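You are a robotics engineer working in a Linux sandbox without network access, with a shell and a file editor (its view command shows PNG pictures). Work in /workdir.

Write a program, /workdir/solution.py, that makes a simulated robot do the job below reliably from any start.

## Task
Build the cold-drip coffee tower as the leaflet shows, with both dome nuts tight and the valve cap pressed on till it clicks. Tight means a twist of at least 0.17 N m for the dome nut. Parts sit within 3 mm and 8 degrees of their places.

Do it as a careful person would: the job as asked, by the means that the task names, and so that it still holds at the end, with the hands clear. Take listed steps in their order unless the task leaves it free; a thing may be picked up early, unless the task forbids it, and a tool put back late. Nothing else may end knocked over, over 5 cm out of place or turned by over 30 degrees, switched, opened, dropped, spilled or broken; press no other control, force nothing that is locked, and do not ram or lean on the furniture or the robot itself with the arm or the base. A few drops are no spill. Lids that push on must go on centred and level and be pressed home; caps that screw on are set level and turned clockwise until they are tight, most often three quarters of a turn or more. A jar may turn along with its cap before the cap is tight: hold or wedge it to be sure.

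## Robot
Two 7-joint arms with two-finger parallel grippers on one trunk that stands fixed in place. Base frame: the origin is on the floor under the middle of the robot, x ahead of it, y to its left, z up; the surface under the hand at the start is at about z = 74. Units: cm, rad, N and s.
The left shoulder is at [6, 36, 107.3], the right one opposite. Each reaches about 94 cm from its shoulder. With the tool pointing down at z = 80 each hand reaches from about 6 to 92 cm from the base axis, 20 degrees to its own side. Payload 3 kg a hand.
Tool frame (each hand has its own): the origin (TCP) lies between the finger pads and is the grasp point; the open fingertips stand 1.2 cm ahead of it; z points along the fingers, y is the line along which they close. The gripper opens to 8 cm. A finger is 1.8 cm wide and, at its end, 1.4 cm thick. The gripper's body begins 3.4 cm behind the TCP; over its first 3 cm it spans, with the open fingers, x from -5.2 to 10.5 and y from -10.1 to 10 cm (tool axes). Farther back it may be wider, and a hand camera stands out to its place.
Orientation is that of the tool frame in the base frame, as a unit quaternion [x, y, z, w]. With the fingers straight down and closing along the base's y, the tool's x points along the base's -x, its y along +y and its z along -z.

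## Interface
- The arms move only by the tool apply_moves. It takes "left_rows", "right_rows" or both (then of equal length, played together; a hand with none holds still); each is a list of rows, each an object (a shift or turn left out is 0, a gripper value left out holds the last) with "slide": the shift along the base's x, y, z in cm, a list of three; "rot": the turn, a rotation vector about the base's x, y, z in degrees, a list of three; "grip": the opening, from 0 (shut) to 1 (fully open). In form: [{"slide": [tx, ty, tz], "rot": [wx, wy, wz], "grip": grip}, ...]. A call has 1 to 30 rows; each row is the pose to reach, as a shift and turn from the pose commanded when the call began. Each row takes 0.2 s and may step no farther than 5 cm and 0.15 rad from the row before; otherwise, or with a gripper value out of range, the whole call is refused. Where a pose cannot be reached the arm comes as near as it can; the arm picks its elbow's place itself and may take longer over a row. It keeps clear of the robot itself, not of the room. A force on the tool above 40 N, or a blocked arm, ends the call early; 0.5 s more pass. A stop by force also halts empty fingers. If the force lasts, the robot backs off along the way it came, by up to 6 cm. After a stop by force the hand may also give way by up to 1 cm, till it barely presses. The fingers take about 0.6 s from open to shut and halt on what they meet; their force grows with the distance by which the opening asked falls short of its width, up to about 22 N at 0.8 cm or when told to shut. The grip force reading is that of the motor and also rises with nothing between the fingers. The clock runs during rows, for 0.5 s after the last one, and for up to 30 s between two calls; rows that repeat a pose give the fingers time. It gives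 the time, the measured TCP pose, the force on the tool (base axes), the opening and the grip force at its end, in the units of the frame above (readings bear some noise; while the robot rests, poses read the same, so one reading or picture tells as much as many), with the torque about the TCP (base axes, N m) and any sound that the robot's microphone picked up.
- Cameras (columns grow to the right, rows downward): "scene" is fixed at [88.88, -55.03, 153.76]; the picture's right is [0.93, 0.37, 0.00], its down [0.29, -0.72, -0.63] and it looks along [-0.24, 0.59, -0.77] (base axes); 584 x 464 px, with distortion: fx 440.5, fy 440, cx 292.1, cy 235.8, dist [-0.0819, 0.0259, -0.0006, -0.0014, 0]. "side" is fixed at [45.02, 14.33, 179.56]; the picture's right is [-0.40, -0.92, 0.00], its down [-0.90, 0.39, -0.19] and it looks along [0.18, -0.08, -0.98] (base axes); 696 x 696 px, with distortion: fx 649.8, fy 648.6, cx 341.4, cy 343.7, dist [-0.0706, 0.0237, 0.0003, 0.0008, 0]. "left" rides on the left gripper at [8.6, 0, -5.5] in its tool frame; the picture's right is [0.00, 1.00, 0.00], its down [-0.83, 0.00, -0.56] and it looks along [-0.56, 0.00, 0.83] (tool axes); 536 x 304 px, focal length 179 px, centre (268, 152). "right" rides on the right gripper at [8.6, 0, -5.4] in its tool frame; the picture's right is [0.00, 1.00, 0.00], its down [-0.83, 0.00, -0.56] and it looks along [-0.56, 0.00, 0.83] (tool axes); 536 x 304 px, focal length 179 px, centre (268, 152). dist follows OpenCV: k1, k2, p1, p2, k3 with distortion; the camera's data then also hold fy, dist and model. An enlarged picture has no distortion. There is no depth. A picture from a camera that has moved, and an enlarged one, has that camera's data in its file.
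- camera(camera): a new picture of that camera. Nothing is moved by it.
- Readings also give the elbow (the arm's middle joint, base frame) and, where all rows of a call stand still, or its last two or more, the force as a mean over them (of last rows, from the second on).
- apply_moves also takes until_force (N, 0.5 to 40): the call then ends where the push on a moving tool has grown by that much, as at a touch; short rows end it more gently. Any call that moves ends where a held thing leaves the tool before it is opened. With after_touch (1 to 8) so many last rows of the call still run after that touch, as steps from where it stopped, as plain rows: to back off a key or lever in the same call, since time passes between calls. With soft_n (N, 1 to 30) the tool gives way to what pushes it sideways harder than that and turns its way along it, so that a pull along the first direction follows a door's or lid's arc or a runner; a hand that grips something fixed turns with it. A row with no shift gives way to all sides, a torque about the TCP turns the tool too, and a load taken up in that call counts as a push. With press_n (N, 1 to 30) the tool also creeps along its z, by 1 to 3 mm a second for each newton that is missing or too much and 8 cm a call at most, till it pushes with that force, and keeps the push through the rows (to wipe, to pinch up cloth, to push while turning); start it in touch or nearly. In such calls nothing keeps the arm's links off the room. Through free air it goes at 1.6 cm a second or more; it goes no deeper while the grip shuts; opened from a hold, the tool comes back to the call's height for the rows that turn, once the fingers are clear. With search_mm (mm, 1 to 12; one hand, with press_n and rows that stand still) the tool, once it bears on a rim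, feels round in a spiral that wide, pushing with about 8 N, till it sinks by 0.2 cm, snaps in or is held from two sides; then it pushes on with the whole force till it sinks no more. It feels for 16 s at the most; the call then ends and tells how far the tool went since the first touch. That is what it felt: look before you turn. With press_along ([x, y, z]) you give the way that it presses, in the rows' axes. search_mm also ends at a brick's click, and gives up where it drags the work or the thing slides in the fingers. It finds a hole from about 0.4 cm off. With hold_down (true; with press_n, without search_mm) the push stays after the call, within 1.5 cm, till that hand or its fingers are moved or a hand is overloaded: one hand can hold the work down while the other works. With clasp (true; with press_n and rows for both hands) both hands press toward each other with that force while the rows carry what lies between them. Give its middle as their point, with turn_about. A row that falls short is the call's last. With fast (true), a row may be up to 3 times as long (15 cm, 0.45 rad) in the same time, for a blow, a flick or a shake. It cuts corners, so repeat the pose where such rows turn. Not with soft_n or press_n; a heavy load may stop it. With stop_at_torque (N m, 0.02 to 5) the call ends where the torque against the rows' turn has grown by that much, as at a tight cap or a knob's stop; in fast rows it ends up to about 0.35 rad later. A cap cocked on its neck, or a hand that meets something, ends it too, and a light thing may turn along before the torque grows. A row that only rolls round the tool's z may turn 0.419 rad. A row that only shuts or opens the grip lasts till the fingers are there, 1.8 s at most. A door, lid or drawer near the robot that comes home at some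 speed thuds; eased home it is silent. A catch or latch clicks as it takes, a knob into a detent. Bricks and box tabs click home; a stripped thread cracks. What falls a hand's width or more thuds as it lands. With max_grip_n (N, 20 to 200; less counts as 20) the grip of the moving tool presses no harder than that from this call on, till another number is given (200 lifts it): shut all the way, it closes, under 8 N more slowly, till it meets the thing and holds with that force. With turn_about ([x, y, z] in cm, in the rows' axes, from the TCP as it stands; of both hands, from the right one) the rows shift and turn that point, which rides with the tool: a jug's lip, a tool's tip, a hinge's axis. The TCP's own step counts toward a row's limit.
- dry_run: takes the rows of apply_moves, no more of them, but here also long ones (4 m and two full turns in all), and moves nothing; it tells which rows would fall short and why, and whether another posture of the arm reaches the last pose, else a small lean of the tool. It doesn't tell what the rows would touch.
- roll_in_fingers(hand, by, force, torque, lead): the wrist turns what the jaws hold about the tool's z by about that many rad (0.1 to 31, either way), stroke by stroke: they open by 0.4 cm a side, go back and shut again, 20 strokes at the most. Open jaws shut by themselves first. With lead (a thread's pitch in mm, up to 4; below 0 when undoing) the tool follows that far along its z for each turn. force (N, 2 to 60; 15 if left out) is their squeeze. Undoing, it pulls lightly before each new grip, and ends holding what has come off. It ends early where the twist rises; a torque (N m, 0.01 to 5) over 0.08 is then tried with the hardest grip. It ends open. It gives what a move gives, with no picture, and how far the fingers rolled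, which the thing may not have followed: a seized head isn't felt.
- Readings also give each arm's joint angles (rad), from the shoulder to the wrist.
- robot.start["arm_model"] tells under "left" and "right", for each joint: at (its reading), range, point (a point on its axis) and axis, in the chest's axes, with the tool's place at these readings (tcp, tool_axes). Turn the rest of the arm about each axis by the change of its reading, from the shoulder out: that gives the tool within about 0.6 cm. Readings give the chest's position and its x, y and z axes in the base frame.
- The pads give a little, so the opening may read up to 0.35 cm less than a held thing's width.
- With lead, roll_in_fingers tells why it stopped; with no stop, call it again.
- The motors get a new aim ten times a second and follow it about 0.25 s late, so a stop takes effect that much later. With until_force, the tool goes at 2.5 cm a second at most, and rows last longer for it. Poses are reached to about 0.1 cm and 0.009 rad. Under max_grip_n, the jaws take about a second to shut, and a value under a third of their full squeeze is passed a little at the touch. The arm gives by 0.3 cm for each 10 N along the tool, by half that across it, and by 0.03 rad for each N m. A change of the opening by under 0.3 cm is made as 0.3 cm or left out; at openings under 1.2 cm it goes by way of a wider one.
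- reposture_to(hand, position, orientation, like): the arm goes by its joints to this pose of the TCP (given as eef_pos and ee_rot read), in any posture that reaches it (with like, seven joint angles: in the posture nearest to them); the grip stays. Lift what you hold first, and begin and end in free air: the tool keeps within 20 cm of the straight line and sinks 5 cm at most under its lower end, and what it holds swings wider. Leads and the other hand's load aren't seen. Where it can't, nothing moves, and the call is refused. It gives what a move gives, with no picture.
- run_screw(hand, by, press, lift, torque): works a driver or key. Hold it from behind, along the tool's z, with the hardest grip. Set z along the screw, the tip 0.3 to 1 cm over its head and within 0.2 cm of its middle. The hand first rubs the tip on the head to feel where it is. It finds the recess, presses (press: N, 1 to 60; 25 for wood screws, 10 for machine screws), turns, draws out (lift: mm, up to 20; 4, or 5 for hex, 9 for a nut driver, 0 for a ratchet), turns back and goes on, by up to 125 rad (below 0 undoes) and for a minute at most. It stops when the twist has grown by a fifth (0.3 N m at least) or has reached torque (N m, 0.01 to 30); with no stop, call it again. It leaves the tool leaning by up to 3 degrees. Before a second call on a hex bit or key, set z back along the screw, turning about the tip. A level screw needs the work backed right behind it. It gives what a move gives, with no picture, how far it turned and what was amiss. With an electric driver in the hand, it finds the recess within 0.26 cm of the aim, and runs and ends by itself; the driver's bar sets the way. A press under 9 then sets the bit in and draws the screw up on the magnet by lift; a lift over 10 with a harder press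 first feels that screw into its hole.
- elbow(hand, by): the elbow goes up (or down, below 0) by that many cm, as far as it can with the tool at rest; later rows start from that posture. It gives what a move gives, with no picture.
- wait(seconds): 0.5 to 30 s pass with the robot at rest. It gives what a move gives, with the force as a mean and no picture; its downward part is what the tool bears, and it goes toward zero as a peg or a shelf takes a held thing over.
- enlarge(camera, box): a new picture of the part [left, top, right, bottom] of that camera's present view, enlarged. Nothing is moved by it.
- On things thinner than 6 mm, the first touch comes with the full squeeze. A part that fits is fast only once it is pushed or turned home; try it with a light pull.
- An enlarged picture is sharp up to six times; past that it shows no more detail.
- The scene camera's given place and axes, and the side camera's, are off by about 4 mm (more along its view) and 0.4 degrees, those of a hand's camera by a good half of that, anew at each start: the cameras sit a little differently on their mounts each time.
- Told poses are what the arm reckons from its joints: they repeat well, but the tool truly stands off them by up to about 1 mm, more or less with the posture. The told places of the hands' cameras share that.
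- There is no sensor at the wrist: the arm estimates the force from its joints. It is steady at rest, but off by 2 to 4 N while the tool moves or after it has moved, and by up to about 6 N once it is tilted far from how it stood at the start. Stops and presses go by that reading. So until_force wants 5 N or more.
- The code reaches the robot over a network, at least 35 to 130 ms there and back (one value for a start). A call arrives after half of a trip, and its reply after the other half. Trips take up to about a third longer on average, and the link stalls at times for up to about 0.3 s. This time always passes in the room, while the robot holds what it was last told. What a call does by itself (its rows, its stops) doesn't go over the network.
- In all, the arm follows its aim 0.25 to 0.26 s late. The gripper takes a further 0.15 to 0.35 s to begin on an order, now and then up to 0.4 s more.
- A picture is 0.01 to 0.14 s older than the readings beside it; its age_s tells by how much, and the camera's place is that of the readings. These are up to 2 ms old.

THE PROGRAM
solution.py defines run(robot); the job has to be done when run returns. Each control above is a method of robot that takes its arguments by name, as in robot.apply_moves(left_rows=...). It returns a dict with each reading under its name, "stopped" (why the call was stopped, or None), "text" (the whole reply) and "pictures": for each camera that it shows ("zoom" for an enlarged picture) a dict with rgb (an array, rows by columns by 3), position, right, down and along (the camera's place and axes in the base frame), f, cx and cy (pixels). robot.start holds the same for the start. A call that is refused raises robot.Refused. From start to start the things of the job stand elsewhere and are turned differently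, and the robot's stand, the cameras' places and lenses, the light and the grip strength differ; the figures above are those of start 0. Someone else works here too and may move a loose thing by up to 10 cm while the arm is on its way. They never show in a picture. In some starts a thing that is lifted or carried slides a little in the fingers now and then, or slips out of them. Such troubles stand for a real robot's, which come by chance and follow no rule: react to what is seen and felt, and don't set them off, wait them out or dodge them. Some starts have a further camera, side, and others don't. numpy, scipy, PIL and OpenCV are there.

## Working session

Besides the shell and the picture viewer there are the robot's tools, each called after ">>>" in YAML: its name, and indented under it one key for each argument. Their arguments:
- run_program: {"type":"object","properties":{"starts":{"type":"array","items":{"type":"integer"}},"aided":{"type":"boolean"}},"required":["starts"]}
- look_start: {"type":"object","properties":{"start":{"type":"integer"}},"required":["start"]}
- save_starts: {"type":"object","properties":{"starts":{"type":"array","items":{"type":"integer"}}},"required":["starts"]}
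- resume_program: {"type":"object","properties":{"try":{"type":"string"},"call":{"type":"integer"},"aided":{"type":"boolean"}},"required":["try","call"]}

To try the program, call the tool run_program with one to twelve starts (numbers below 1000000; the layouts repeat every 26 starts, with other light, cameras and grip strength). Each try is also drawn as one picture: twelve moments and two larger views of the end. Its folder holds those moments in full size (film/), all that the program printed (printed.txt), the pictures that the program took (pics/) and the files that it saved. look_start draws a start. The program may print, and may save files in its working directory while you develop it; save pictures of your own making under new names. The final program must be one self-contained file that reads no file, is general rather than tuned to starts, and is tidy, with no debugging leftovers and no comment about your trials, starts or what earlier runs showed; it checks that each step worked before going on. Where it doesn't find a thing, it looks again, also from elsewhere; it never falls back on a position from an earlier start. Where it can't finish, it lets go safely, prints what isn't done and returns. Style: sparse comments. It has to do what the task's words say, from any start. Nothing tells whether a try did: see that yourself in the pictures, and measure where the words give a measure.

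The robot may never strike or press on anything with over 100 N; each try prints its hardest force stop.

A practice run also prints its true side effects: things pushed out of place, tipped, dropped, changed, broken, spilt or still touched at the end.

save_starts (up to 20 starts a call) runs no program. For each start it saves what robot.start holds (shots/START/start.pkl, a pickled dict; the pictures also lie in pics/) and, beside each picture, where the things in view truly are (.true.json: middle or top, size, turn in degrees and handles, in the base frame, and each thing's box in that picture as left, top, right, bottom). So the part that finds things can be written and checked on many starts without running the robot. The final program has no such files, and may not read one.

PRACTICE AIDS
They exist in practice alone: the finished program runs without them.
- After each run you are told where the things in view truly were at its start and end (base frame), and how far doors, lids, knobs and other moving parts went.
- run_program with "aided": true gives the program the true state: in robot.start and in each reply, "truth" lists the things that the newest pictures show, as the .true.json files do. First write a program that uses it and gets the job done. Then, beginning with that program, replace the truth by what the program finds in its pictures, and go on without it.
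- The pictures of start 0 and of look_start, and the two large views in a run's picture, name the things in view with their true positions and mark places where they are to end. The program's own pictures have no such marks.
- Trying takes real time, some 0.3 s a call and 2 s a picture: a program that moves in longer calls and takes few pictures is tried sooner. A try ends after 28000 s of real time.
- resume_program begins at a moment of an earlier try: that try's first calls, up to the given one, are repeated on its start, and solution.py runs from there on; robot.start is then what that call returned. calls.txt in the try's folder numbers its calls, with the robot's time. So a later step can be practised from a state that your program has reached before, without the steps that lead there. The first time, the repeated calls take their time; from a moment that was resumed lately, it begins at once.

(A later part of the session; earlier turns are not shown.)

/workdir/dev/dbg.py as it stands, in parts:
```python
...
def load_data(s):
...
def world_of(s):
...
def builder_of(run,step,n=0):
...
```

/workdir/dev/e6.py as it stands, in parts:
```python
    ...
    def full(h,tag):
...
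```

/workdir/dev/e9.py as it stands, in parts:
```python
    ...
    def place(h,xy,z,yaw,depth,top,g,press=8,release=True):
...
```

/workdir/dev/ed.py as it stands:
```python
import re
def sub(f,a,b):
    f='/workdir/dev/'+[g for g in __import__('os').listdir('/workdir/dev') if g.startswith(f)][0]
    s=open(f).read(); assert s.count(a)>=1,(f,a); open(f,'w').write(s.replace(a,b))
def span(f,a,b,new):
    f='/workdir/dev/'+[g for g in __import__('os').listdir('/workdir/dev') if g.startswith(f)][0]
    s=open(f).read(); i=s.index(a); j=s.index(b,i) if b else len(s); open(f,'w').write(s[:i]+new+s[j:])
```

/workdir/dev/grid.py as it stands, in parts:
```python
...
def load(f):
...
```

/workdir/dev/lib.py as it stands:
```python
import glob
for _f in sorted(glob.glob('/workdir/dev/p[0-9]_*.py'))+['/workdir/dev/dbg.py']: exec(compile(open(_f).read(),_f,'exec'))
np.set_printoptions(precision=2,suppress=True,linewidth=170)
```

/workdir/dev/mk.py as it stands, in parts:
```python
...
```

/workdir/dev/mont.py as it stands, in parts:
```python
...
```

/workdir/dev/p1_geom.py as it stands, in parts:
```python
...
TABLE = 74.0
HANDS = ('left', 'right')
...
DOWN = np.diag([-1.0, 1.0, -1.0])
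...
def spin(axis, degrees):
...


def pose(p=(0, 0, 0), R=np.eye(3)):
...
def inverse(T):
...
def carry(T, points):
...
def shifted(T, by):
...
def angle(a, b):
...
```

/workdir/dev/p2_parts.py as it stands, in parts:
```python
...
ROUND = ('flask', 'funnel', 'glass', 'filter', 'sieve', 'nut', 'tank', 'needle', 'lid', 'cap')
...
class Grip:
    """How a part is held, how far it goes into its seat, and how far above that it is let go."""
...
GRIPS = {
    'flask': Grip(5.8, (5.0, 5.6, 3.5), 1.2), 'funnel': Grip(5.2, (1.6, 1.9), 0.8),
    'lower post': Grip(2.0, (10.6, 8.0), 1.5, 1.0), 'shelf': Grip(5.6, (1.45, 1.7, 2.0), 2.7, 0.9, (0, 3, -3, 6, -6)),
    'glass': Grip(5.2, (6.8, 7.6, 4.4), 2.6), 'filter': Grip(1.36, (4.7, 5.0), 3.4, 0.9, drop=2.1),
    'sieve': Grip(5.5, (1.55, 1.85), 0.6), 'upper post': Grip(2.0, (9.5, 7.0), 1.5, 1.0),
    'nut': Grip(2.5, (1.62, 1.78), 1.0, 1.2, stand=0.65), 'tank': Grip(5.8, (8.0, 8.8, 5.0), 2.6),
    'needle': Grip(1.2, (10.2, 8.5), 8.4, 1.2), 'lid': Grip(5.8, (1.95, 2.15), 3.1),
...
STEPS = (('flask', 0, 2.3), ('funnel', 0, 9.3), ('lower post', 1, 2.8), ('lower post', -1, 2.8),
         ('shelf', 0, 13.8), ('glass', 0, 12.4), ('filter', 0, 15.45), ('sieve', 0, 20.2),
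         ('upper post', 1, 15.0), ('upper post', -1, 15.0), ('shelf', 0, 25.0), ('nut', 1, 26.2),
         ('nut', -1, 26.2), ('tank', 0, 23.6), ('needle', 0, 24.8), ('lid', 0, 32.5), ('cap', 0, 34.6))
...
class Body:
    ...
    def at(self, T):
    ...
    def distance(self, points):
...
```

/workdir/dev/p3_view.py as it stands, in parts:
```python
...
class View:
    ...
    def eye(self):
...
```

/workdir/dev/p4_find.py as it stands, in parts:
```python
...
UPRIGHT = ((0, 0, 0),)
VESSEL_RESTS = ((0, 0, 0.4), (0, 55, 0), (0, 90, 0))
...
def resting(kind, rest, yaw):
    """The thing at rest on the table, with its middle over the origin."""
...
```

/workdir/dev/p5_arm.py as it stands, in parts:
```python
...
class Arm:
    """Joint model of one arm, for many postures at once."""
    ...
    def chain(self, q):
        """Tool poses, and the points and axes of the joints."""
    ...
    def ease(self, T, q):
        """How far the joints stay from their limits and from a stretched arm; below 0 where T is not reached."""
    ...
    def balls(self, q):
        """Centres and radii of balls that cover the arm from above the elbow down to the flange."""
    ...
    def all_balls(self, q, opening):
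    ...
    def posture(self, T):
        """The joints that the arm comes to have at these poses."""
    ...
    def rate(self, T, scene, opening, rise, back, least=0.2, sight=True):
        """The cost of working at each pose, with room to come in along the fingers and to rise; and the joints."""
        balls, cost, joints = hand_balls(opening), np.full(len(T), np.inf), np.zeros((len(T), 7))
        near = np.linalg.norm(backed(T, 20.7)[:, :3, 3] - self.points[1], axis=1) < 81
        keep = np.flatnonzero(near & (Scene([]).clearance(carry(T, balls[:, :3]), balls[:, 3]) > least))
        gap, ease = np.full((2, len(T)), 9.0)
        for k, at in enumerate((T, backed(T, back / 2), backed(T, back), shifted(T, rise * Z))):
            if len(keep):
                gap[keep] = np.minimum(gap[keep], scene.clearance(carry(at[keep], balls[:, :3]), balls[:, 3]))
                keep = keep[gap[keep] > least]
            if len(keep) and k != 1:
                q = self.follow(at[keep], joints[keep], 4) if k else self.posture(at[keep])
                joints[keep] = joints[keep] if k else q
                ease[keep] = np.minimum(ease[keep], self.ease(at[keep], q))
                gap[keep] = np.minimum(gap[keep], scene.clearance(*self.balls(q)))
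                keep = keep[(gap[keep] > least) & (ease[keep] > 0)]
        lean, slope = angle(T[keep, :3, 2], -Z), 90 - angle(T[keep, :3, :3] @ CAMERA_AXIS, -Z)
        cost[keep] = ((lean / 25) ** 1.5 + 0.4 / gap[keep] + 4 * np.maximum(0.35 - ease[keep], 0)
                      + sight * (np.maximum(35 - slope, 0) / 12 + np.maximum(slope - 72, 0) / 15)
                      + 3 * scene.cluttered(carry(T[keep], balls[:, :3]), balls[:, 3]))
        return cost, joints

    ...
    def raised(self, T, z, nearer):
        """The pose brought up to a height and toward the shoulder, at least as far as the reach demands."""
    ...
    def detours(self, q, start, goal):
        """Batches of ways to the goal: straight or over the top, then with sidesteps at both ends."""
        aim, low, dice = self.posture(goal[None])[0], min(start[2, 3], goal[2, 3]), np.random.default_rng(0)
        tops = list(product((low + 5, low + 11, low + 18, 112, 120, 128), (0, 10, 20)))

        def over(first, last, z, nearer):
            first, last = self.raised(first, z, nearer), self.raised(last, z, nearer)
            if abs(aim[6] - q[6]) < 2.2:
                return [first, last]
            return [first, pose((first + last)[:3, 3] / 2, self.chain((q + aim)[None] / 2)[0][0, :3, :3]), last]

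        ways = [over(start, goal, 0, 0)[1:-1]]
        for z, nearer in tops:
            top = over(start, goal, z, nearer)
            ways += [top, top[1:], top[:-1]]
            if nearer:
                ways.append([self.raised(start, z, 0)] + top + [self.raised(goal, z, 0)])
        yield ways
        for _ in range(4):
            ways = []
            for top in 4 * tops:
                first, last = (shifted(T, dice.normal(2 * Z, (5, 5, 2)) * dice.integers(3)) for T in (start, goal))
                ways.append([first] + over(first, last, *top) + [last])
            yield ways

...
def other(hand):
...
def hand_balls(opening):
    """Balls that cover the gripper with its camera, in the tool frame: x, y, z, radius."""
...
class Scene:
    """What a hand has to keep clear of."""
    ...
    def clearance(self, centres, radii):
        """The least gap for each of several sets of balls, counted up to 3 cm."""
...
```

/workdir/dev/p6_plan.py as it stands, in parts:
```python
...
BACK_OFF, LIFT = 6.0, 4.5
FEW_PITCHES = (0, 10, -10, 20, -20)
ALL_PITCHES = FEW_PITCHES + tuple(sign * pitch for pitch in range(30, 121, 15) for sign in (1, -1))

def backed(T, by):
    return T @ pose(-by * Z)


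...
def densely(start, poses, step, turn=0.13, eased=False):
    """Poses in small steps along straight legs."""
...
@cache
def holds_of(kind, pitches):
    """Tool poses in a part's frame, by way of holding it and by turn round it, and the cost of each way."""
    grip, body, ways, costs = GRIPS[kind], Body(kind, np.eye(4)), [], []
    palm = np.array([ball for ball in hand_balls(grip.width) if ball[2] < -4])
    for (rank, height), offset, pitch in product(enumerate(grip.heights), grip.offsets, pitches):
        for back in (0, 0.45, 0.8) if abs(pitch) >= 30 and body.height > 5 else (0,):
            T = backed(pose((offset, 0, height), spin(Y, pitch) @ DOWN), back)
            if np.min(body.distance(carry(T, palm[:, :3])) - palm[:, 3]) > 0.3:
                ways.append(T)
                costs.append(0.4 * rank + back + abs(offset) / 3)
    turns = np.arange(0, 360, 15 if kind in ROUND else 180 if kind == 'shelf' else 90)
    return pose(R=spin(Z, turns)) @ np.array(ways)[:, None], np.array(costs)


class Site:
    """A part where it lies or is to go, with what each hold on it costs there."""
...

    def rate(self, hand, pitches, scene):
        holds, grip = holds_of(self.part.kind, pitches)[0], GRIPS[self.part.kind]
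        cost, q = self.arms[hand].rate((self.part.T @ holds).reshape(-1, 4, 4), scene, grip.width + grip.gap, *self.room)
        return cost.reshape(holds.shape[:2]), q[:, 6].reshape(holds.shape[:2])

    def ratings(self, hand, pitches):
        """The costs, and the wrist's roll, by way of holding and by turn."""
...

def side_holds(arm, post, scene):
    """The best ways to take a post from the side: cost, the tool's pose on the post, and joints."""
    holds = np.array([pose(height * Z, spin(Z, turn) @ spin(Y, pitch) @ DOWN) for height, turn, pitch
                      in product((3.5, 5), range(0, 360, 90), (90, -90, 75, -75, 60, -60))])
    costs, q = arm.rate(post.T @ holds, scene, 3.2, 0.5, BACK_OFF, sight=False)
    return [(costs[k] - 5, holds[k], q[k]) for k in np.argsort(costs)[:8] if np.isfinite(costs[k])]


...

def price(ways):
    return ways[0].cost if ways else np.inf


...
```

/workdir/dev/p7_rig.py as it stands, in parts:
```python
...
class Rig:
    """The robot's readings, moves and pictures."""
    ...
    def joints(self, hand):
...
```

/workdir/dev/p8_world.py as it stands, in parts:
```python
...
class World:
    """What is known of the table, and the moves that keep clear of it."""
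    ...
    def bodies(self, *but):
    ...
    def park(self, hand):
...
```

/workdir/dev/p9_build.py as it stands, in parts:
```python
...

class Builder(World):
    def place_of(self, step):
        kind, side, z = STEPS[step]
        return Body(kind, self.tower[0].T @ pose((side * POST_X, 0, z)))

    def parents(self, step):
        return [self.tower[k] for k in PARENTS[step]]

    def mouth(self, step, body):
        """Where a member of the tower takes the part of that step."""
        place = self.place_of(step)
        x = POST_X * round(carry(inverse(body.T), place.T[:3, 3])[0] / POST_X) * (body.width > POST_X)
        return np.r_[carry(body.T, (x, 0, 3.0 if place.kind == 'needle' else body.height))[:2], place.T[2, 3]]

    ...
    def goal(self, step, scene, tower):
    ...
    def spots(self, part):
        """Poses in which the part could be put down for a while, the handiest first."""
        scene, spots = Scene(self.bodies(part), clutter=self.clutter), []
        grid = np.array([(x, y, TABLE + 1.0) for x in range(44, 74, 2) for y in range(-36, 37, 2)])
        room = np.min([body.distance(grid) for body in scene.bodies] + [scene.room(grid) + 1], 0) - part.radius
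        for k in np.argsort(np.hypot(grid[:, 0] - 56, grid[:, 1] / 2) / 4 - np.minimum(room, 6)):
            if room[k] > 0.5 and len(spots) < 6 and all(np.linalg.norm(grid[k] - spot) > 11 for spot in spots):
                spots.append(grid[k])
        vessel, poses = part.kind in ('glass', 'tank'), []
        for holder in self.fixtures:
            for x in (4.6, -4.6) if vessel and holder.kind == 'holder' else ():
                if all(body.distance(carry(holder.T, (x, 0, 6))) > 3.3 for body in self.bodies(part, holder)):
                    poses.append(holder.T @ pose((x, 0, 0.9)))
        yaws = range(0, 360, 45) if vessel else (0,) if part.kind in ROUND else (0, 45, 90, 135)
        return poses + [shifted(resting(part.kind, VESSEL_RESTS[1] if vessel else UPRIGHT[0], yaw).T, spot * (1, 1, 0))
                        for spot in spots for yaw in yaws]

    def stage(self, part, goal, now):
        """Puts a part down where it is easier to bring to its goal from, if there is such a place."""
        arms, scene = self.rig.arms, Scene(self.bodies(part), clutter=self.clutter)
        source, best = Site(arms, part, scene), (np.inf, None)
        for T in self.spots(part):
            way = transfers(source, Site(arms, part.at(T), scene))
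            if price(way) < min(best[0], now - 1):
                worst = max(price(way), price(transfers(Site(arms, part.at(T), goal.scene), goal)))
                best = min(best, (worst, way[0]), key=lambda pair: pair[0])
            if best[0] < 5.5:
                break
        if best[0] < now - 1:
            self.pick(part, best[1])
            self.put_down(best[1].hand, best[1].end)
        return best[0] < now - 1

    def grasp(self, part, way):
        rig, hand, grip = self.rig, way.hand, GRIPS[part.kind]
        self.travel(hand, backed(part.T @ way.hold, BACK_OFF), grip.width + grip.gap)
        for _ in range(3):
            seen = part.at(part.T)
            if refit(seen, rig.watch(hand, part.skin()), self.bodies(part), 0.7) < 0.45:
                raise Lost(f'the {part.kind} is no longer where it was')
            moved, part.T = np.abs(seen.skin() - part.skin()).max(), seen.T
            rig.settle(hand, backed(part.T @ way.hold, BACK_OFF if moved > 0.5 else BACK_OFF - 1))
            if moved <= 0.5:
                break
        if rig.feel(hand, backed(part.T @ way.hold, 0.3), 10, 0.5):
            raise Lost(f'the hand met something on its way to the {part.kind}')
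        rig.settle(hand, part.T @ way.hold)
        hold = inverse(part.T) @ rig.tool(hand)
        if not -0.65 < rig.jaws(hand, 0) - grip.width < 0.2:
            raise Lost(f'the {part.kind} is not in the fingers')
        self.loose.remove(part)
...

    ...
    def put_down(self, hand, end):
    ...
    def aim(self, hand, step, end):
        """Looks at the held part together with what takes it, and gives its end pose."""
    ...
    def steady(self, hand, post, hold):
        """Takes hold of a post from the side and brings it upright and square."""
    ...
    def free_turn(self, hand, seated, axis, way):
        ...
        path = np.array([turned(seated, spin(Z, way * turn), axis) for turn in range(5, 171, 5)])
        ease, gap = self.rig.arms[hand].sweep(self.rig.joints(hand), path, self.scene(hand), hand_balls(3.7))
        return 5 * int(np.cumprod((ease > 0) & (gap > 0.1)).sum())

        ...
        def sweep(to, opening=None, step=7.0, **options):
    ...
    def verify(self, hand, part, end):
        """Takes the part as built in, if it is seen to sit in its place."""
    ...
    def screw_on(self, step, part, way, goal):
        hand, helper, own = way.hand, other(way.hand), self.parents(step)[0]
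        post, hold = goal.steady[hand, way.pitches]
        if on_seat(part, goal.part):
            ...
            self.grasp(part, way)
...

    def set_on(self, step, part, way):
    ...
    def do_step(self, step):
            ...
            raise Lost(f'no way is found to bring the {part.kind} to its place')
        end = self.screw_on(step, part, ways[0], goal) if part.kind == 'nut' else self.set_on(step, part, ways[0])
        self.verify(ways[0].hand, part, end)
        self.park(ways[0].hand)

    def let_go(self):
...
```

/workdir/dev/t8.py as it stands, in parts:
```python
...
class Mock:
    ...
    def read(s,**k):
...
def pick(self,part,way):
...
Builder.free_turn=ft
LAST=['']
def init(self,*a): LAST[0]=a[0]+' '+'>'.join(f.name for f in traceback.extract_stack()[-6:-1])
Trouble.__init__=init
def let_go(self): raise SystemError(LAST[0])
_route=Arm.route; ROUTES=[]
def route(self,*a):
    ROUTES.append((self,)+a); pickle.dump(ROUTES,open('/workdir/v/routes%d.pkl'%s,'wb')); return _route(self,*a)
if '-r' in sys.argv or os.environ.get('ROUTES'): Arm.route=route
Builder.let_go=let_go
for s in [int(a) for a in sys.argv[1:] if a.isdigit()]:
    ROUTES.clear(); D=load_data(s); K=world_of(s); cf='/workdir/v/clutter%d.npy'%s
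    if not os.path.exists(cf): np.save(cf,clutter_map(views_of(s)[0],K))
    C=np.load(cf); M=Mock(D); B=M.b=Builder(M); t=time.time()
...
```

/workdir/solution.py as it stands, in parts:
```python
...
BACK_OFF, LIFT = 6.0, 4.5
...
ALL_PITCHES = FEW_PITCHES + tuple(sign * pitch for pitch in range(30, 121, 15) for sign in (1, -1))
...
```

```bash
cd /workdir && cat >> dev/dbg.py <<'E'
def ideal(s,step):
    D=load_data(s); K=world_of(s)
    B=Builder.__new__(Builder); B.rig=Rig.__new__(Rig); B.rig.arms={h:Arm(D['start'],h) for h in HANDS}; B.clutter=np.load('/workdir/v/clutter%d.npy'%s); B.held={}
    B.tower=[K[0]]; B.tower+=[B.place_of(k) for k in range(step)]; B.fixtures=[b for b in K[1:] if b.kind not in GRIPS]; B.loose=[b for b in K if b.kind in GRIPS]
    for k in range(step): B.loose.remove([b for b in B.loose if b.kind==STEPS[k][0]][0])
    return B
def why(B,part,h,pitches=ALL_PITCHES,n=6):
    H=holds_of(part.kind,pitches)[0].reshape(-1,4,4); T=part.T@H; a=B.rig.arms[h]; g=GRIPS[part.kind]; balls=hand_balls(g.width+g.gap)
    q=a.posture(T); e=a.ease(T,q); ok=np.flatnonzero((e>0)&(Scene([]).clearance(carry(T,balls[:,:3]),balls[:,3])>.2)); print(h,'reachable',len(ok))
    O=B.bodies(part); G=np.array([np.minimum(Scene([o]).clearance(carry(T[ok],balls[:,:3]),balls[:,3]+0)+9*0,Scene([o]).clearance(*a.balls(q[ok]))) for o in O])
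    for k in np.argsort(-G.min(0))[:n]: print('  lean %d pitch %d gap %.1f %s ease %.2f'%(angle(T[ok[k],:3,2],-Z),angle(H[ok[k],:3,2],-Z),G[:,k].min(),O[G[:,k].argmin()].kind,e[ok[k]]),T[ok[k],:3,0])
E
python3 - <<'E'
exec(open('/workdir/dev/lib.py').read())
for step in (0,4,9,10):
    B=ideal(19,step); p=[b for b in B.loose if b.kind=='cap'][0]; print(step); why(B,p,'right',n=3)
B=ideal(17,0); p=[b for b in B.loose if b.kind=='tank'][0]; print(p.T); why(B,p,'left')
print(Site(B.rig.arms,p,Scene(B.bodies(p))).ratings('left',ALL_PITCHES)[0].min())
B=builder_of('021_start9',13,1); p=[b for b in B.loose if b.kind=='tank'][0]; print(p.T); why(B,p,'left'); why(B,p,'right')
E
```

```text
0
right reachable 26
  lean 45 pitch 45 gap -1.0 lower post ease 0.18 [ 0.68 -0.18  0.71]
  lean 45 pitch 45 gap -1.0 lower post ease 0.19 [ 0.68 -0.18  0.71]
  lean 45 pitch 45 gap -2.2 lower post ease 0.24 [ 0.71 -0.    0.71]
4
right reachable 26
  lean 45 pitch 45 gap -0.3 upper post ease 0.06 [0.35 0.61 0.71]
  lean 45 pitch 45 gap -0.3 lower post ease 0.10 [0.61 0.35 0.71]
  lean 45 pitch 45 gap -0.3 lower post ease 0.11 [0.61 0.35 0.71]
9
right reachable 26
  lean 45 pitch 45 gap -0.0 shelf ease 0.06 [0.35 0.61 0.71]
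  lean 45 pitch 45 gap -0.2 shelf ease 0.04 [0.35 0.61 0.71]
  lean 45 pitch 45 gap -0.3 lower post ease 0.11 [0.61 0.35 0.71]
10
right reachable 26
  lean 45 pitch 45 gap -0.3 lower post ease 0.10 [0.61 0.35 0.71]
  lean 45 pitch 45 gap -0.3 lower post ease 0.11 [0.61 0.35 0.71]
  lean 45 pitch 45 gap -1.0 upper post ease 0.04 [0.35 0.61 0.71]
[[-0.01 -0.    1.   89.76]
 [-0.    1.    0.   29.2 ]
 [-1.    0.   -0.01 76.74]
 [ 0.    0.    0.    1.  ]]
left reachable 0
inf
[[ 0.    0.92 -0.38 77.27]
 [ 0.01 -0.38 -0.92  5.64]
 [-1.   -0.   -0.01 76.69]
 [ 0.    0.    0.    1.  ]]
left reachable 102
  lean 29 pitch 119 gap -2.3 shelf ease 0.27 [ 0.33  0.81 -0.49]
  lean 29 pitch 119 gap -2.3 shelf ease 0.28 [ 0.33  0.81 -0.49]
  lean 29 pitch 119 gap -3.9 shelf ease 0.25 [-0.33 -0.81  0.49]
  lean 29 pitch 119 gap -4.1 shelf ease 0.25 [-0.33 -0.81  0.49]
  lean 32 pitch 119 gap -4.6 shelf ease 0.58 [-0.45 -0.76  0.47]
  lean 33 pitch 60 gap -4.8 sieve ease 0.02 [-0.21 -0.85 -0.49]
right reachable 104
  lean 61 pitch 30 gap 0.2 lower post ease 0.61 [0.4  0.37 0.84]
  lean 61 pitch 30 gap 0.1 lower post ease 0.60 [0.4  0.37 0.84]
  lean 61 pitch 30 gap -0.0 lower post ease 0.61 [0.4  0.37 0.84]
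  lean 61 pitch 30 gap -0.1 lower post ease 0.62 [0.4  0.37 0.84]
  lean 47 pitch 45 gap -0.1 shelf ease 0.57 [0.44 0.58 0.69]
  lean 47 pitch 45 gap -0.3 shelf ease 0.57 [0.44 0.58 0.69]
```

```bash
cd /workdir && python3 - <<'E'
exec(open('/workdir/dev/lib.py').read())
P=tuple(range(-60,61,5))
for step in (0,3,4,10):
    B=ideal(19,step); 
    if step>2:
        B.loose=[b for b in B.loose if 'post' not in b.kind]+sorted([b for b in world_of(19) if 'post' in b.kind],key=lambda b:-b.T[1,3])[{3:1,4:2,10:4}[step]:]
    p=[b for b in B.loose if b.kind=='cap'][0]; print(step,p.centre); why(B,p,'right',P,n=5)
    print(Site(B.rig.arms,p,Scene(B.bodies(p))).ratings('right',P)[0].min(),Site(B.rig.arms,p,Scene(B.bodies(p)),2,3.3).ratings('right',P)[0].min())
E
```

```text
0 [ 88.32 -11.05  75.06]
right reachable 69
  lean 50 pitch 50 gap 0.6 base ease 0.02 [ 0.56 -0.32  0.77]
  lean 50 pitch 50 gap 0.3 base ease 0.00 [ 0.56 -0.32  0.77]
  lean 55 pitch 55 gap 0.3 base ease 0.04 [ 0.5  -0.29  0.82]
  lean 55 pitch 55 gap -0.4 lower post ease 0.21 [ 0.55 -0.15  0.82]
  lean 50 pitch 50 gap -0.8 lower post ease 0.21 [ 0.62 -0.17  0.77]
5.142314779896018 5.1371038283901385
3 [ 88.32 -11.05  75.06]
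right reachable 69
  lean 35 pitch 35 gap 0.5 lower post ease 0.10 [ 0.79 -0.21  0.57]
  lean 35 pitch 35 gap 0.3 base ease 0.09 [ 0.79 -0.21  0.57]
  lean 40 pitch 40 gap -0.0 funnel ease 0.16 [ 0.74 -0.2   0.64]
  lean 40 pitch 40 gap -0.2 funnel ease 0.15 [ 0.74 -0.2   0.64]
  lean 30 pitch 30 gap -0.4 rack ease 0.08 [-0.61 -0.61 -0.5 ]
4.620972294107911 4.620972294107911
4 [ 88.32 -11.05  75.06]
right reachable 69
  lean 40 pitch 40 gap 0.4 lower post ease 0.16 [0.66 0.38 0.64]
  lean 40 pitch 40 gap 0.3 base ease 0.15 [0.66 0.38 0.64]
  lean 40 pitch 40 gap 0.0 lower post ease 0.00 [0.54 0.54 0.64]
  lean 35 pitch 35 gap -0.2 lower post ease 0.18 [0.71 0.41 0.57]
  lean 35 pitch 35 gap -0.2 lower post ease 0.17 [0.71 0.41 0.57]
inf inf
10 [ 88.32 -11.05  75.06]
right reachable 69
  lean 40 pitch 40 gap 0.2 shelf ease 0.15 [0.66 0.38 0.64]
  lean 40 pitch 40 gap 0.1 shelf ease 0.16 [0.66 0.38 0.64]
  lean 40 pitch 40 gap 0.0 lower post ease 0.00 [0.54 0.54 0.64]
  lean 45 pitch 45 gap -0.3 lower post ease 0.10 [0.61 0.35 0.71]
  lean 45 pitch 45 gap -0.3 lower post ease 0.11 [0.61 0.35 0.71]
inf inf
```

```bash
cd /workdir && python3 - <<'E'
exec(open('/workdir/dev/ed.py').read())
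sub('p2',"Grip(5.2, (6.8, 7.6, 4.4), 2.6)","Grip(5.2, (6.8, 7.6, 3.8), 2.6)")
sub('p2',"Grip(5.8, (8.0, 8.8, 5.0), 2.6)","Grip(5.8, (8.0, 8.8, 3.8), 2.6)")
sub('p5',"""        near = np.linalg.norm(backed(T, 20.7)[:, :3, 3] - self.points[1], axis=1) < 81
        keep = np.flatnonzero(near & (Scene([]).clearance(carry(T, balls[:, :3]), balls[:, 3]) > least))
""","""        wrist = backed(T, 20.7)[:, :3, 3]
        keep = np.flatnonzero((np.linalg.norm(wrist - self.points[1], axis=1) < 81) & (wrist[:, 2] > TABLE + 5))
        keep = keep[Scene([]).clearance(carry(T[keep], balls[:, :3]), balls[:, 3]) > least]
""")
span('p6','FEW_PITCHES =','\n\ndef backed','''# How the fingers may be pitched on a part: the usual ways, more of them, and all the rest.
PITCHES = ((0, 10, 20), range(30, 121, 15), (15, 25, 35, 40, 50, 55, 67, 82, 112, 127, 135, 142, 150, 165, 180))
''')
span('p6','@cache\ndef holds_of','def side_holds','''@cache
def holds_of(kind):
    """Tool poses in a part's frame, by way of holding it and by turn round it; and each way's cost and tier."""
    grip, body, ways = GRIPS[kind], Body(kind, np.eye(4)), []
    palm = np.array([ball for ball in hand_balls(grip.width) if ball[2] < -4])
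    turns = np.arange(0, 360, 15 if kind in ROUND else 180 if kind == 'shelf' else 90)
    for tier, pitches in enumerate(PITCHES):
        for (rank, height), offset, pitch in product(enumerate(grip.heights), grip.offsets, {*pitches, *-np.array(pitches)}):
            for back in (0, 0.45, 0.8) if abs(pitch) >= 30 and body.height > 5 else (0,):
                T = backed(pose((offset, 0, height), spin(Y, pitch) @ DOWN), back)
                if np.min(body.distance(carry(T, palm[:, :3])) - palm[:, 3]) > 0.3:
                    between_turns = 7.5 * (tier == 2 and kind in ROUND and rank % 2)
                    ways.append((pose(R=spin(Z, turns + between_turns)) @ T, 0.4 * rank + back + abs(offset) / 3, tier))
    return tuple(map(np.array, zip(*ways)))


class Site:
    """A part where it lies or is to go, with what each hold on it costs there."""

    def __init__(self, arms, part, scene, rise=LIFT, back=BACK_OFF):
        self.arms, self.part, self.scene, self.room = arms, part, scene, (rise, back)
        self.rated = {hand: np.full((2,) + holds_of(part.kind)[0].shape[:2], np.nan) for hand in HANDS}

    def rate(self, hand, ways, scene):
        holds, grip = holds_of(self.part.kind)[0][ways], GRIPS[self.part.kind]
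        cost, q = self.arms[hand].rate((self.part.T @ holds).reshape(-1, 4, 4), scene, grip.width + grip.gap, *self.room)
        return np.reshape([cost, q[:, 6]], (2,) + holds.shape[:2])

    def ratings(self, hand, ways):
        """The costs, and the wrist's roll, for these ways of holding and all turns."""
        idle, new = self.arms[other(hand)], ways[np.isnan(self.rated[hand][0, ways, 0])]
        for some in np.array_split(new, len(new) // 100 + 1) if len(new) else ():
            scene = Scene(self.scene.bodies, idle.all_balls(idle.home_joints, 8.0), self.scene.clutter)
            self.rated[hand][:, some] = self.rate(hand, some, scene)
        return self.rated[hand][:, ways]


''')
sub('p6','''    return [(costs[k] - 5, holds[k], q[k]) for k in np.argsort(costs)[:8] if np.isfinite(costs[k])]''',
'''    costs = (costs - 5) / 3 + np.maximum(np.abs(q - arm.home_joints)[:, :6].max(1) - 1.2, 0)
    return [(costs[k], holds[k], q[k]) for k in np.argsort(costs)[:6] if np.isfinite(costs[k])]''')
span('p6','''    def rate(self, hand, pitches, scene):
        helper''','def price(','''    def rate(self, hand, ways, scene):
        helper, best = self.arms[other(hand)], np.full_like(self.rated[hand][:, ways], np.inf)
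        for post, extra in zip(self.posts, (1, 5)):
            for effort, hold, q in side_holds(helper, post, self.scene) if best[0].min() > extra + 1 else ():
                cost, roll = super().rate(hand, ways, Scene(scene.bodies, helper.all_balls(q, 3.2)))
                linked = np.isfinite(cost) & np.isfinite(np.roll(cost, 1, 1)) & (np.abs(roll - np.roll(roll, 1, 1)) < 1)
                back, forth = (np.cumprod([np.roll(linked, way * n + min(way, 0), 1) for n in range(24)], 0).sum(0)
                               for way in (1, -1))
                cost += extra + effort + 14 / np.maximum(back + forth, 1) - np.minimum(back, forth).clip(0, 2) / 2
                cost[back + forth < 3] = np.inf
                for k in np.flatnonzero(cost.min(1) < best[0].min(1)):
                    best[:, k], self.steady[hand, ways[k]] = (cost[k], roll[k]), (post, hold)
        return np.array([best[0], np.nan_to_num(best[1], posinf=0)])


@dataclass
class Transfer:
    """A way to carry a part: the tool's pose on the part, and the part's pose at the end."""
    cost: float
    hand: str
    number: int
    hold: np.ndarray
    end: np.ndarray


def transfers(source, goal, enough=(6, 9, 0)):
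    """The ways to bring a part from one site to another, best first."""
    (holds, own, tiers), found = holds_of(source.part.kind), []
    for tier, good in enumerate(enough):
        for hand in HANDS:
            ways = np.flatnonzero(tiers == tier)
            ways = ways[np.isfinite(source.ratings(hand, ways)[0]).any(1)]
            (pick, roll), (place, last_roll) = source.ratings(hand, ways), goal.ratings(hand, ways)
            roll = np.abs(roll[:, :, None] - last_roll[:, None])
            cost = own[ways, None, None] + pick[:, :, None] + place[:, None] + roll / 6 + (roll > 2.7)
            for k in np.argsort(cost.min((1, 2)))[:4]:
                i, j = np.unravel_index(cost[k].argmin(), cost[k].shape)
                first, last = holds[ways[k], [i, j]]
                found.append(Transfer(cost[k, i, j], hand, ways[k], first, goal.part.T @ last @ inverse(first)))
        found = sorted((way for way in found if np.isfinite(way.cost)), key=lambda way: way.cost)
        if price(found) < good:
            break
    return found


''')
sub('p9',"goal.steady[hand, way.pitches]","goal.steady[hand, way.number]")
span('p9',"        yaws = range(0, 360, 45) if vessel","    def grasp(","""        yaws = range(0, 360, 45) if vessel else (0,) if part.kind in ROUND else (0, 45, 90, 135)
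        return poses + [shifted(resting(part.kind, rest, yaw).T, spot * (1, 1, 0))
                        for rest in (VESSEL_RESTS[1:] if vessel else UPRIGHT) for spot in spots for yaw in yaws]

    def stage(self, part, goal, now):
        \"\"\"Puts a part down where it is easier to bring to its goal from, if there is such a place.\"\"\"
        arms, scene = self.rig.arms, Scene(self.bodies(part), clutter=self.clutter)
        source, best = Site(arms, part, scene), (np.inf, None)
        for T in self.spots(part):
            ways = transfers(source, Site(arms, part.at(T), scene))
            if price(ways) < min(best[0], now - 1):
                worst = max(price(ways), price(transfers(Site(arms, part.at(T), goal.scene), goal, (6, 0))))
                best = min(best, (worst, ways), key=lambda pair: pair[0])
            if best[0] < 5.5:
                break
        if best[0] < now - 1:
            way = self.choose(best[1])
            self.pick(part, way)
            self.put_down(way.hand, way.end)
        return best[0] < now - 1

    def choose(self, ways):
        \"\"\"The best way, counting against it those like it that have just failed.\"\"\"
        way = min(ways, key=lambda way: way.cost + sum(1 + 2 * (way.number == old.number)
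                                                       for old in self.tried if old.hand == way.hand))
        self.tried.append(way)
        return way

""")
sub('p9',"""        end = self.screw_on(step, part, ways[0], goal) if part.kind == 'nut' else self.set_on(step, part, ways[0])
        self.verify(ways[0].hand, part, end)
        self.park(ways[0].hand)
""","""        way = self.choose(ways)
        end = self.screw_on(step, part, way, goal) if part.kind == 'nut' else self.set_on(step, part, way)
        self.verify(way.hand, part, end)
        self.tried = []
        self.park(way.hand)
""")
sub('p9',"""            self.put_down(way.hand, way.end)
        return best""","""            self.put_down(way.hand, way.end)
            self.tried = []
        return best""")
sub('p9',"class Builder(World):\n","class Builder(World):\n    def __init__(self, robot):\n        super().__init__(robot)\n        self.tried = []\n\n")
s=open('/workdir/dev/dbg.py').read().replace("pitches=ALL_PITCHES,","").replace("holds_of(part.kind,pitches)","holds_of(part.kind)"); open('/workdir/dev/dbg.py','w').write(s)
E
export OMP_NUM_THREADS=1; (python3 dev/t8.py 3 8 0 12 > v/o1.txt 2>&1 & python3 dev/t8.py 17 19 6 > v/o2.txt 2>&1; wait); cat v/o1.txt v/o2.txt | cut -c1-400
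```

```text
3 tower 17 sim 997 real 19 nut r c4.1 lean 10/10 | t170 | t125 | nut l c6.4 lean 20/20 | t135 | t35
8 tower 17 sim 1048 real 49 nut r c3.3 lean 0/0 | t140 | t170 | nut r c9.6 lean 10/9 | t75 | t70
0 tower 17 sim 999 real 19 nut r c6.3 lean 20/19 | t35 | t110 | nut l c3.3 lean 0/0 | t170 | t25
12 tower 17 sim 1176 real 19 sieve l c3.0 lean 10/10 STAGE | tank l c5.8 lean 14/50 STAGE | nut r c3.4 lean 0/0 | t80 | t170 | nut l c3.0 lean 0/0 | t15 | t35
17 tower 17 sim 1080 real 25 tank l c7.5 lean 32/33 STAGE | shelf r c8.1 lean 19/20 | nut l c6.3 lean 0/0 | t75 | t45 | nut l c4.5 lean 10/10 | t50 | t105
Trying again: no way is found to bring the cap to its place
19 tower 16 sim 1045 real 19 glass l c5.4 lean 21/51 STAGE | lid l c7.5 lean 30/30 STAGE | nut r c4.1 lean 10/10 | t45 | t120 | nut r c6.3 lean 0/0 | t75 | t45 | no way is found to bring the cap to its place <module>>build>do_step
6 tower 17 sim 1050 real 24 tank l c3.5 lean 14/15 STAGE | nut l c6.7 lean 10/10 | t70 | t40 | nut l c6.2 lean 20/20 | t80 | t105
```

```bash
cd /workdir && python3 - <<'E'
exec(open('/workdir/dev/ed.py').read())
sub('p6',"""                    between_turns = 7.5 * (tier == 2 and kind in ROUND and rank % 2)
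                    ways.append((pose(R=spin(Z, turns + between_turns)) @ T, 0.4 * rank + back + abs(offset) / 3, tier))
""","""                    ways += [(pose(R=spin(Z, turns + first)) @ T, 0.4 * rank + back + abs(offset) / 3, tier)
                             for first in ((0, 5, 10) if tier == 2 and kind in ROUND else (0,))]
""")
E
cat > /tmp/d3.py <<'E'
src=open('/workdir/dev/t8.py').read()
src=src.replace("LAST=['']","""LAST=['']
_tr=World.travel
def tr(self,hand,goal,opening=None):
    q0=self.rig.joints(hand); _tr(self,hand,goal,opening)
    if int(os.environ['FROM'])==len(self.tower): print(hand,goal[:3,3],'q',self.rig.joints(hand),'plan',self.rig.arms[hand].posture(goal[None])[0])
World.travel=tr
_sw=Arm.sweep
def sw(self,*a):
    r=_sw(self,*a)
    if sys._getframe(1).f_code.co_name=='free_turn': print(r[0][::2],r[1][::2])
    return r
Arm.sweep=sw""")
exec(src)
E
export OMP_NUM_THREADS=1; (FROM=13 python3 /tmp/d3.py 12 > v/o1.txt 2>&1 & python3 dev/t8.py 19 > v/o2.txt 2>&1; wait); cat v/o1.txt v/o2.txt | cut -c1-300
```

```text
[ 0.28  0.28  0.28  0.29  0.29  0.29  0.29  0.29  0.29  0.13 -0.03 -1.   -1.   -1.   -1.   -1.   -1.  ] [ 0.4   0.22  0.24  0.4   0.4   0.4   0.4   0.4   0.06 -0.63 -0.83 -0.83 -0.58  0.15  0.4   0.4   0.4 ]
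[0.28 0.28 0.28 0.28 0.28 0.28 0.27 0.27 0.27 0.27 0.27 0.27 0.27 0.27 0.27 0.26 0.26] [0.4  0.4  0.4  0.4  0.4  0.4  0.4  0.4  0.4  0.4  0.4  0.4  0.4  0.4  0.4  0.24 0.22]
right [ 63. -45. 105.] q [-1.04  0.23  0.76  1.95  0.49  1.16 -1.94] plan [-0.41  0.17  0.09  1.94  0.62  1.23 -2.03]
left [59.18  1.68 81.68] q [ 0.3   0.64  0.29  1.88 -0.28  0.66  1.01] plan [ 0.63  0.62 -0.06  1.89  0.06  0.64  0.8 ]
left [ 63.  45. 105.] q [-0.56  0.18  0.24  1.94  0.6   1.21 -2.02] plan [-0.41  0.18  0.09  1.94  0.62  1.23 -2.03]
right [ 67.54 -10.88  94.14] q [-0.24  0.61  0.44  1.88  1.36  1.07 -2.39] plan [-0.48  0.7   0.73  1.89  1.21  0.93 -2.35]
left [ 67.86  -5.09 105.1 ] q [ 0.37  0.7   0.34  1.13 -0.22  1.35  0.89] plan [ 0.58  0.68  0.    1.13 -0.    1.33  0.79]
[0.51 0.51 0.51 0.51 0.51 0.51 0.51 0.51 0.51 0.5  0.5  0.5  0.5  0.5  0.5  0.5  0.49] [0.4  0.17 0.02 0.27 0.4  0.4  0.4  0.4  0.4  0.4  0.4  0.4  0.4  0.4  0.4  0.4  0.4 ]
[ 0.51  0.51  0.51  0.52  0.35  0.19  0.02 -1.   -1.   -1.   -1.   -1.   -1.   -1.   -1.   -1.   -1.  ] [ 0.4   0.4   0.4   0.4  -0.37 -0.92 -0.95 -0.98 -0.56  0.31  0.4   0.4   0.4   0.4   0.27  0.02  0.17]
right [ 63. -45. 105.] q [-0.43  0.17  0.11  1.94  0.62  1.23 -2.03] plan [-0.41  0.17  0.09  1.94  0.62  1.23 -2.03]
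12 tower 17 sim 1176 real 19 sieve l c3.0 lean 10/10 STAGE | tank l c5.8 lean 14/50 STAGE | nut r c3.4 lean 0/0 | t80 | t170 | nut l c3.0 lean 0/0 | t15 | t35
Trying again: no clear way
19 tower 0 sim 167 real 16 glass l c5.4 lean 21/51 STAGE | lid l c7.5 lean 30/30 STAGE | cap r c16.1 lean 50/50 STAGE | no clear way build>stage>put_down>travel>route
```

```bash
cd /workdir && python3 - <<'E'
exec(open('/workdir/dev/ed.py').read())
sub('p9',"""        ease, gap = self.rig.arms[hand].sweep(self.rig.joints(hand), path, self.scene(hand), hand_balls(3.7))
""","""        scene = self.scene(hand)
        scene.balls[:, 3] -= 0.4
        ease, gap = self.rig.arms[hand].sweep(self.rig.joints(hand), path, scene, hand_balls(3.7))
""")
E
export OMP_NUM_THREADS=1; python3 dev/t8.py 19 -r >/dev/null; python3 - <<'E'
exec(open('/workdir/dev/lib.py').read())
R=pickle.load(open('/workdir/v/routes19.pkl','rb')); a,q,st,goal,scene,balls=R[-1]
print(q,a.posture(goal[None])[0]); print(st); print(goal)
print(scene.clearance(carry(np.array([st,goal]),balls[:,:3]),balls[:,3]),scene.clearance(*a.balls(np.vstack([q,a.posture(goal[None])]))))
ways=next(a.detours(q,st,goal))
for way in ways[::6]:
    path=densely(st,way+[goal],2.,.1); e,g=a.sweep(q,path,scene,balls); print(len(path),'ease %.2f at %d gap %.2f at %d'%(e.min(),e.argmin(),g.min(),g.argmin()))
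B=ideal(19,0); p=[b for b in B.loose if b.kind=='cap'][0]
c=Site(B.rig.arms,p,Scene(B.bodies(p),clutter=B.clutter)).ratings('right',np.arange(len(holds_of('cap')[0])))[0]; print(np.sort(c.ravel())[:8])
print([T[:2,3] for T in B.spots(p)])
E
```

```text
[ 0.49  1.29 -0.25  0.88 -0.86  0.64 -1.51] [-0.2   0.46  0.03  2.3   1.57  0.79  0.51]
[[  0.56  -0.5    0.66  88.32]
 [ -0.32  -0.87  -0.38 -11.05]
 [  0.77  -0.    -0.64  80.41]
 [  0.     0.     0.     1.  ]]
[[  0.32   0.87   0.38  58.  ]
 [  0.56  -0.5    0.66 -36.  ]
 [  0.77  -0.    -0.64  80.25]
 [  0.     0.     0.     1.  ]]
[0.9 3. ] [3. 3.]
20 ease -1.00 at 5 gap -0.12 at 2
22 ease -1.00 at 11 gap 0.72 at 2
30 ease -1.00 at 11 gap 1.20 at 0
39 ease -1.00 at 17 gap 1.20 at 0
32 ease -1.00 at 6 gap -0.39 at 2
45 ease -1.00 at 21 gap 0.46 at 2
41 ease -1.00 at 25 gap 1.07 at 0
50 ease -1.00 at 14 gap 0.74 at 2
60 ease -1.00 at 34 gap 1.14 at 0
46 ease -1.00 at 31 gap 1.13 at 4
58 ease -1.00 at 23 gap 0.40 at 2
80 ease -1.00 at 51 gap 1.16 at 0
[5.14 5.35 5.87  inf  inf  inf  inf  inf]
[array([62.,  8.]), array([54., -8.]), array([66., 32.]), array([52., 20.]), array([ 58., -36.]), array([ 62., -16.])]
```

```bash
cd /workdir && python3 - <<'E'
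exec(open('/workdir/dev/ed.py').read())
span('p5',"        def over(first, last, z, nearer):","    def route(","""        unwound = self.chain(np.linspace(q, aim, 5)[1:-1])[0][:, :3, :3]

        def over(first, last, z, nearer, unwind):
            first, last = self.raised(first, z, nearer), self.raised(last, z, nearer)
            return [first, *pose(np.linspace(first, last, 5)[1:-1, :3, 3], unwound)[:3 * unwind], last]

        for unwind in (True, False) if abs(aim[6] - q[6]) > 2.2 else (False, True):
            ways = [over(start, goal, 0, 0, unwind)[1:-1]]
            for z, nearer in tops:
                top = over(start, goal, z, nearer, unwind)
                ways += [top, top[1:], top[:-1]]
                if nearer:
                    ways.append([self.raised(start, z, 0)] + top + [self.raised(goal, z, 0)])
            yield ways
        for batch in range(6):
            ways = []
            for top in 4 * tops:
                first, last = (shifted(T, dice.normal(2 * Z, (5, 5, 2)) * dice.integers(3)) for T in (start, goal))
                ways.append([first] + over(first, last, *top, batch % 2) + [last])
            yield ways

""")
sub('p5',"""product((low + 5, low + 11, low + 18, 112, 120, 128), (0, 10, 20)))

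        unwound""","""product((low + 5, low + 11, low + 18, 112, 120, 128), (0, 10, 20)))
        unwound""")
sub('p9',"for x in range(44, 74, 2) for y in range(-36, 37, 2)]","for x in range(44, 81, 2) for y in range(-44, 45, 2)]")
sub('p9',"len(spots) < 6 and","len(spots) < 10 and")
E
export OMP_NUM_THREADS=1; (python3 dev/t8.py 19 17 > v/o1.txt 2>&1 & python3 dev/t8.py 12 16 6 > v/o2.txt 2>&1; wait); cat v/o1.txt v/o2.txt | cut -c1-400
```

```text
19 tower 17 sim 1116 real 21 glass l c5.4 lean 21/51 STAGE | lid l c7.5 lean 30/30 STAGE | cap r c10.0 lean 50/50 STAGE | nut r c4.1 lean 10/10 | t50 | t120 | nut r c6.3 lean 0/0 | t105 | t170
17 tower 17 sim 1085 real 23 tank l c7.5 lean 32/33 STAGE | shelf r c8.1 lean 19/20 | nut l c6.3 lean 0/0 | t170 | t85 | nut l c4.5 lean 10/10 | t50 | t110
12 tower 17 sim 1086 real 20 sieve l c3.0 lean 10/10 STAGE | tank l c3.3 lean 14/15 STAGE | nut r c3.4 lean 0/0 | t85 | t170 | nut l c3.0 lean 0/0 | t170 | t40
16 tower 17 sim 1095 real 23 glass l c5.3 lean 14/50 STAGE | sieve r c7.1 lean 30/30 | nut l c6.9 lean 0/0 | t170 | t85 | nut l c6.0 lean 20/20 | t150 | t170
6 tower 17 sim 1047 real 26 tank l c3.5 lean 14/15 STAGE | nut l c6.7 lean 10/10 | t100 | t85 | nut l c6.2 lean 20/20 | t80 | t105
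```

```bash
cd /workdir && python3 dev/mk.py troubles=4 && free -m | head -2
```

```text
               total        used        free      shared  buff/cache   available
Mem:            3984         356        3245          13         608        3628
```

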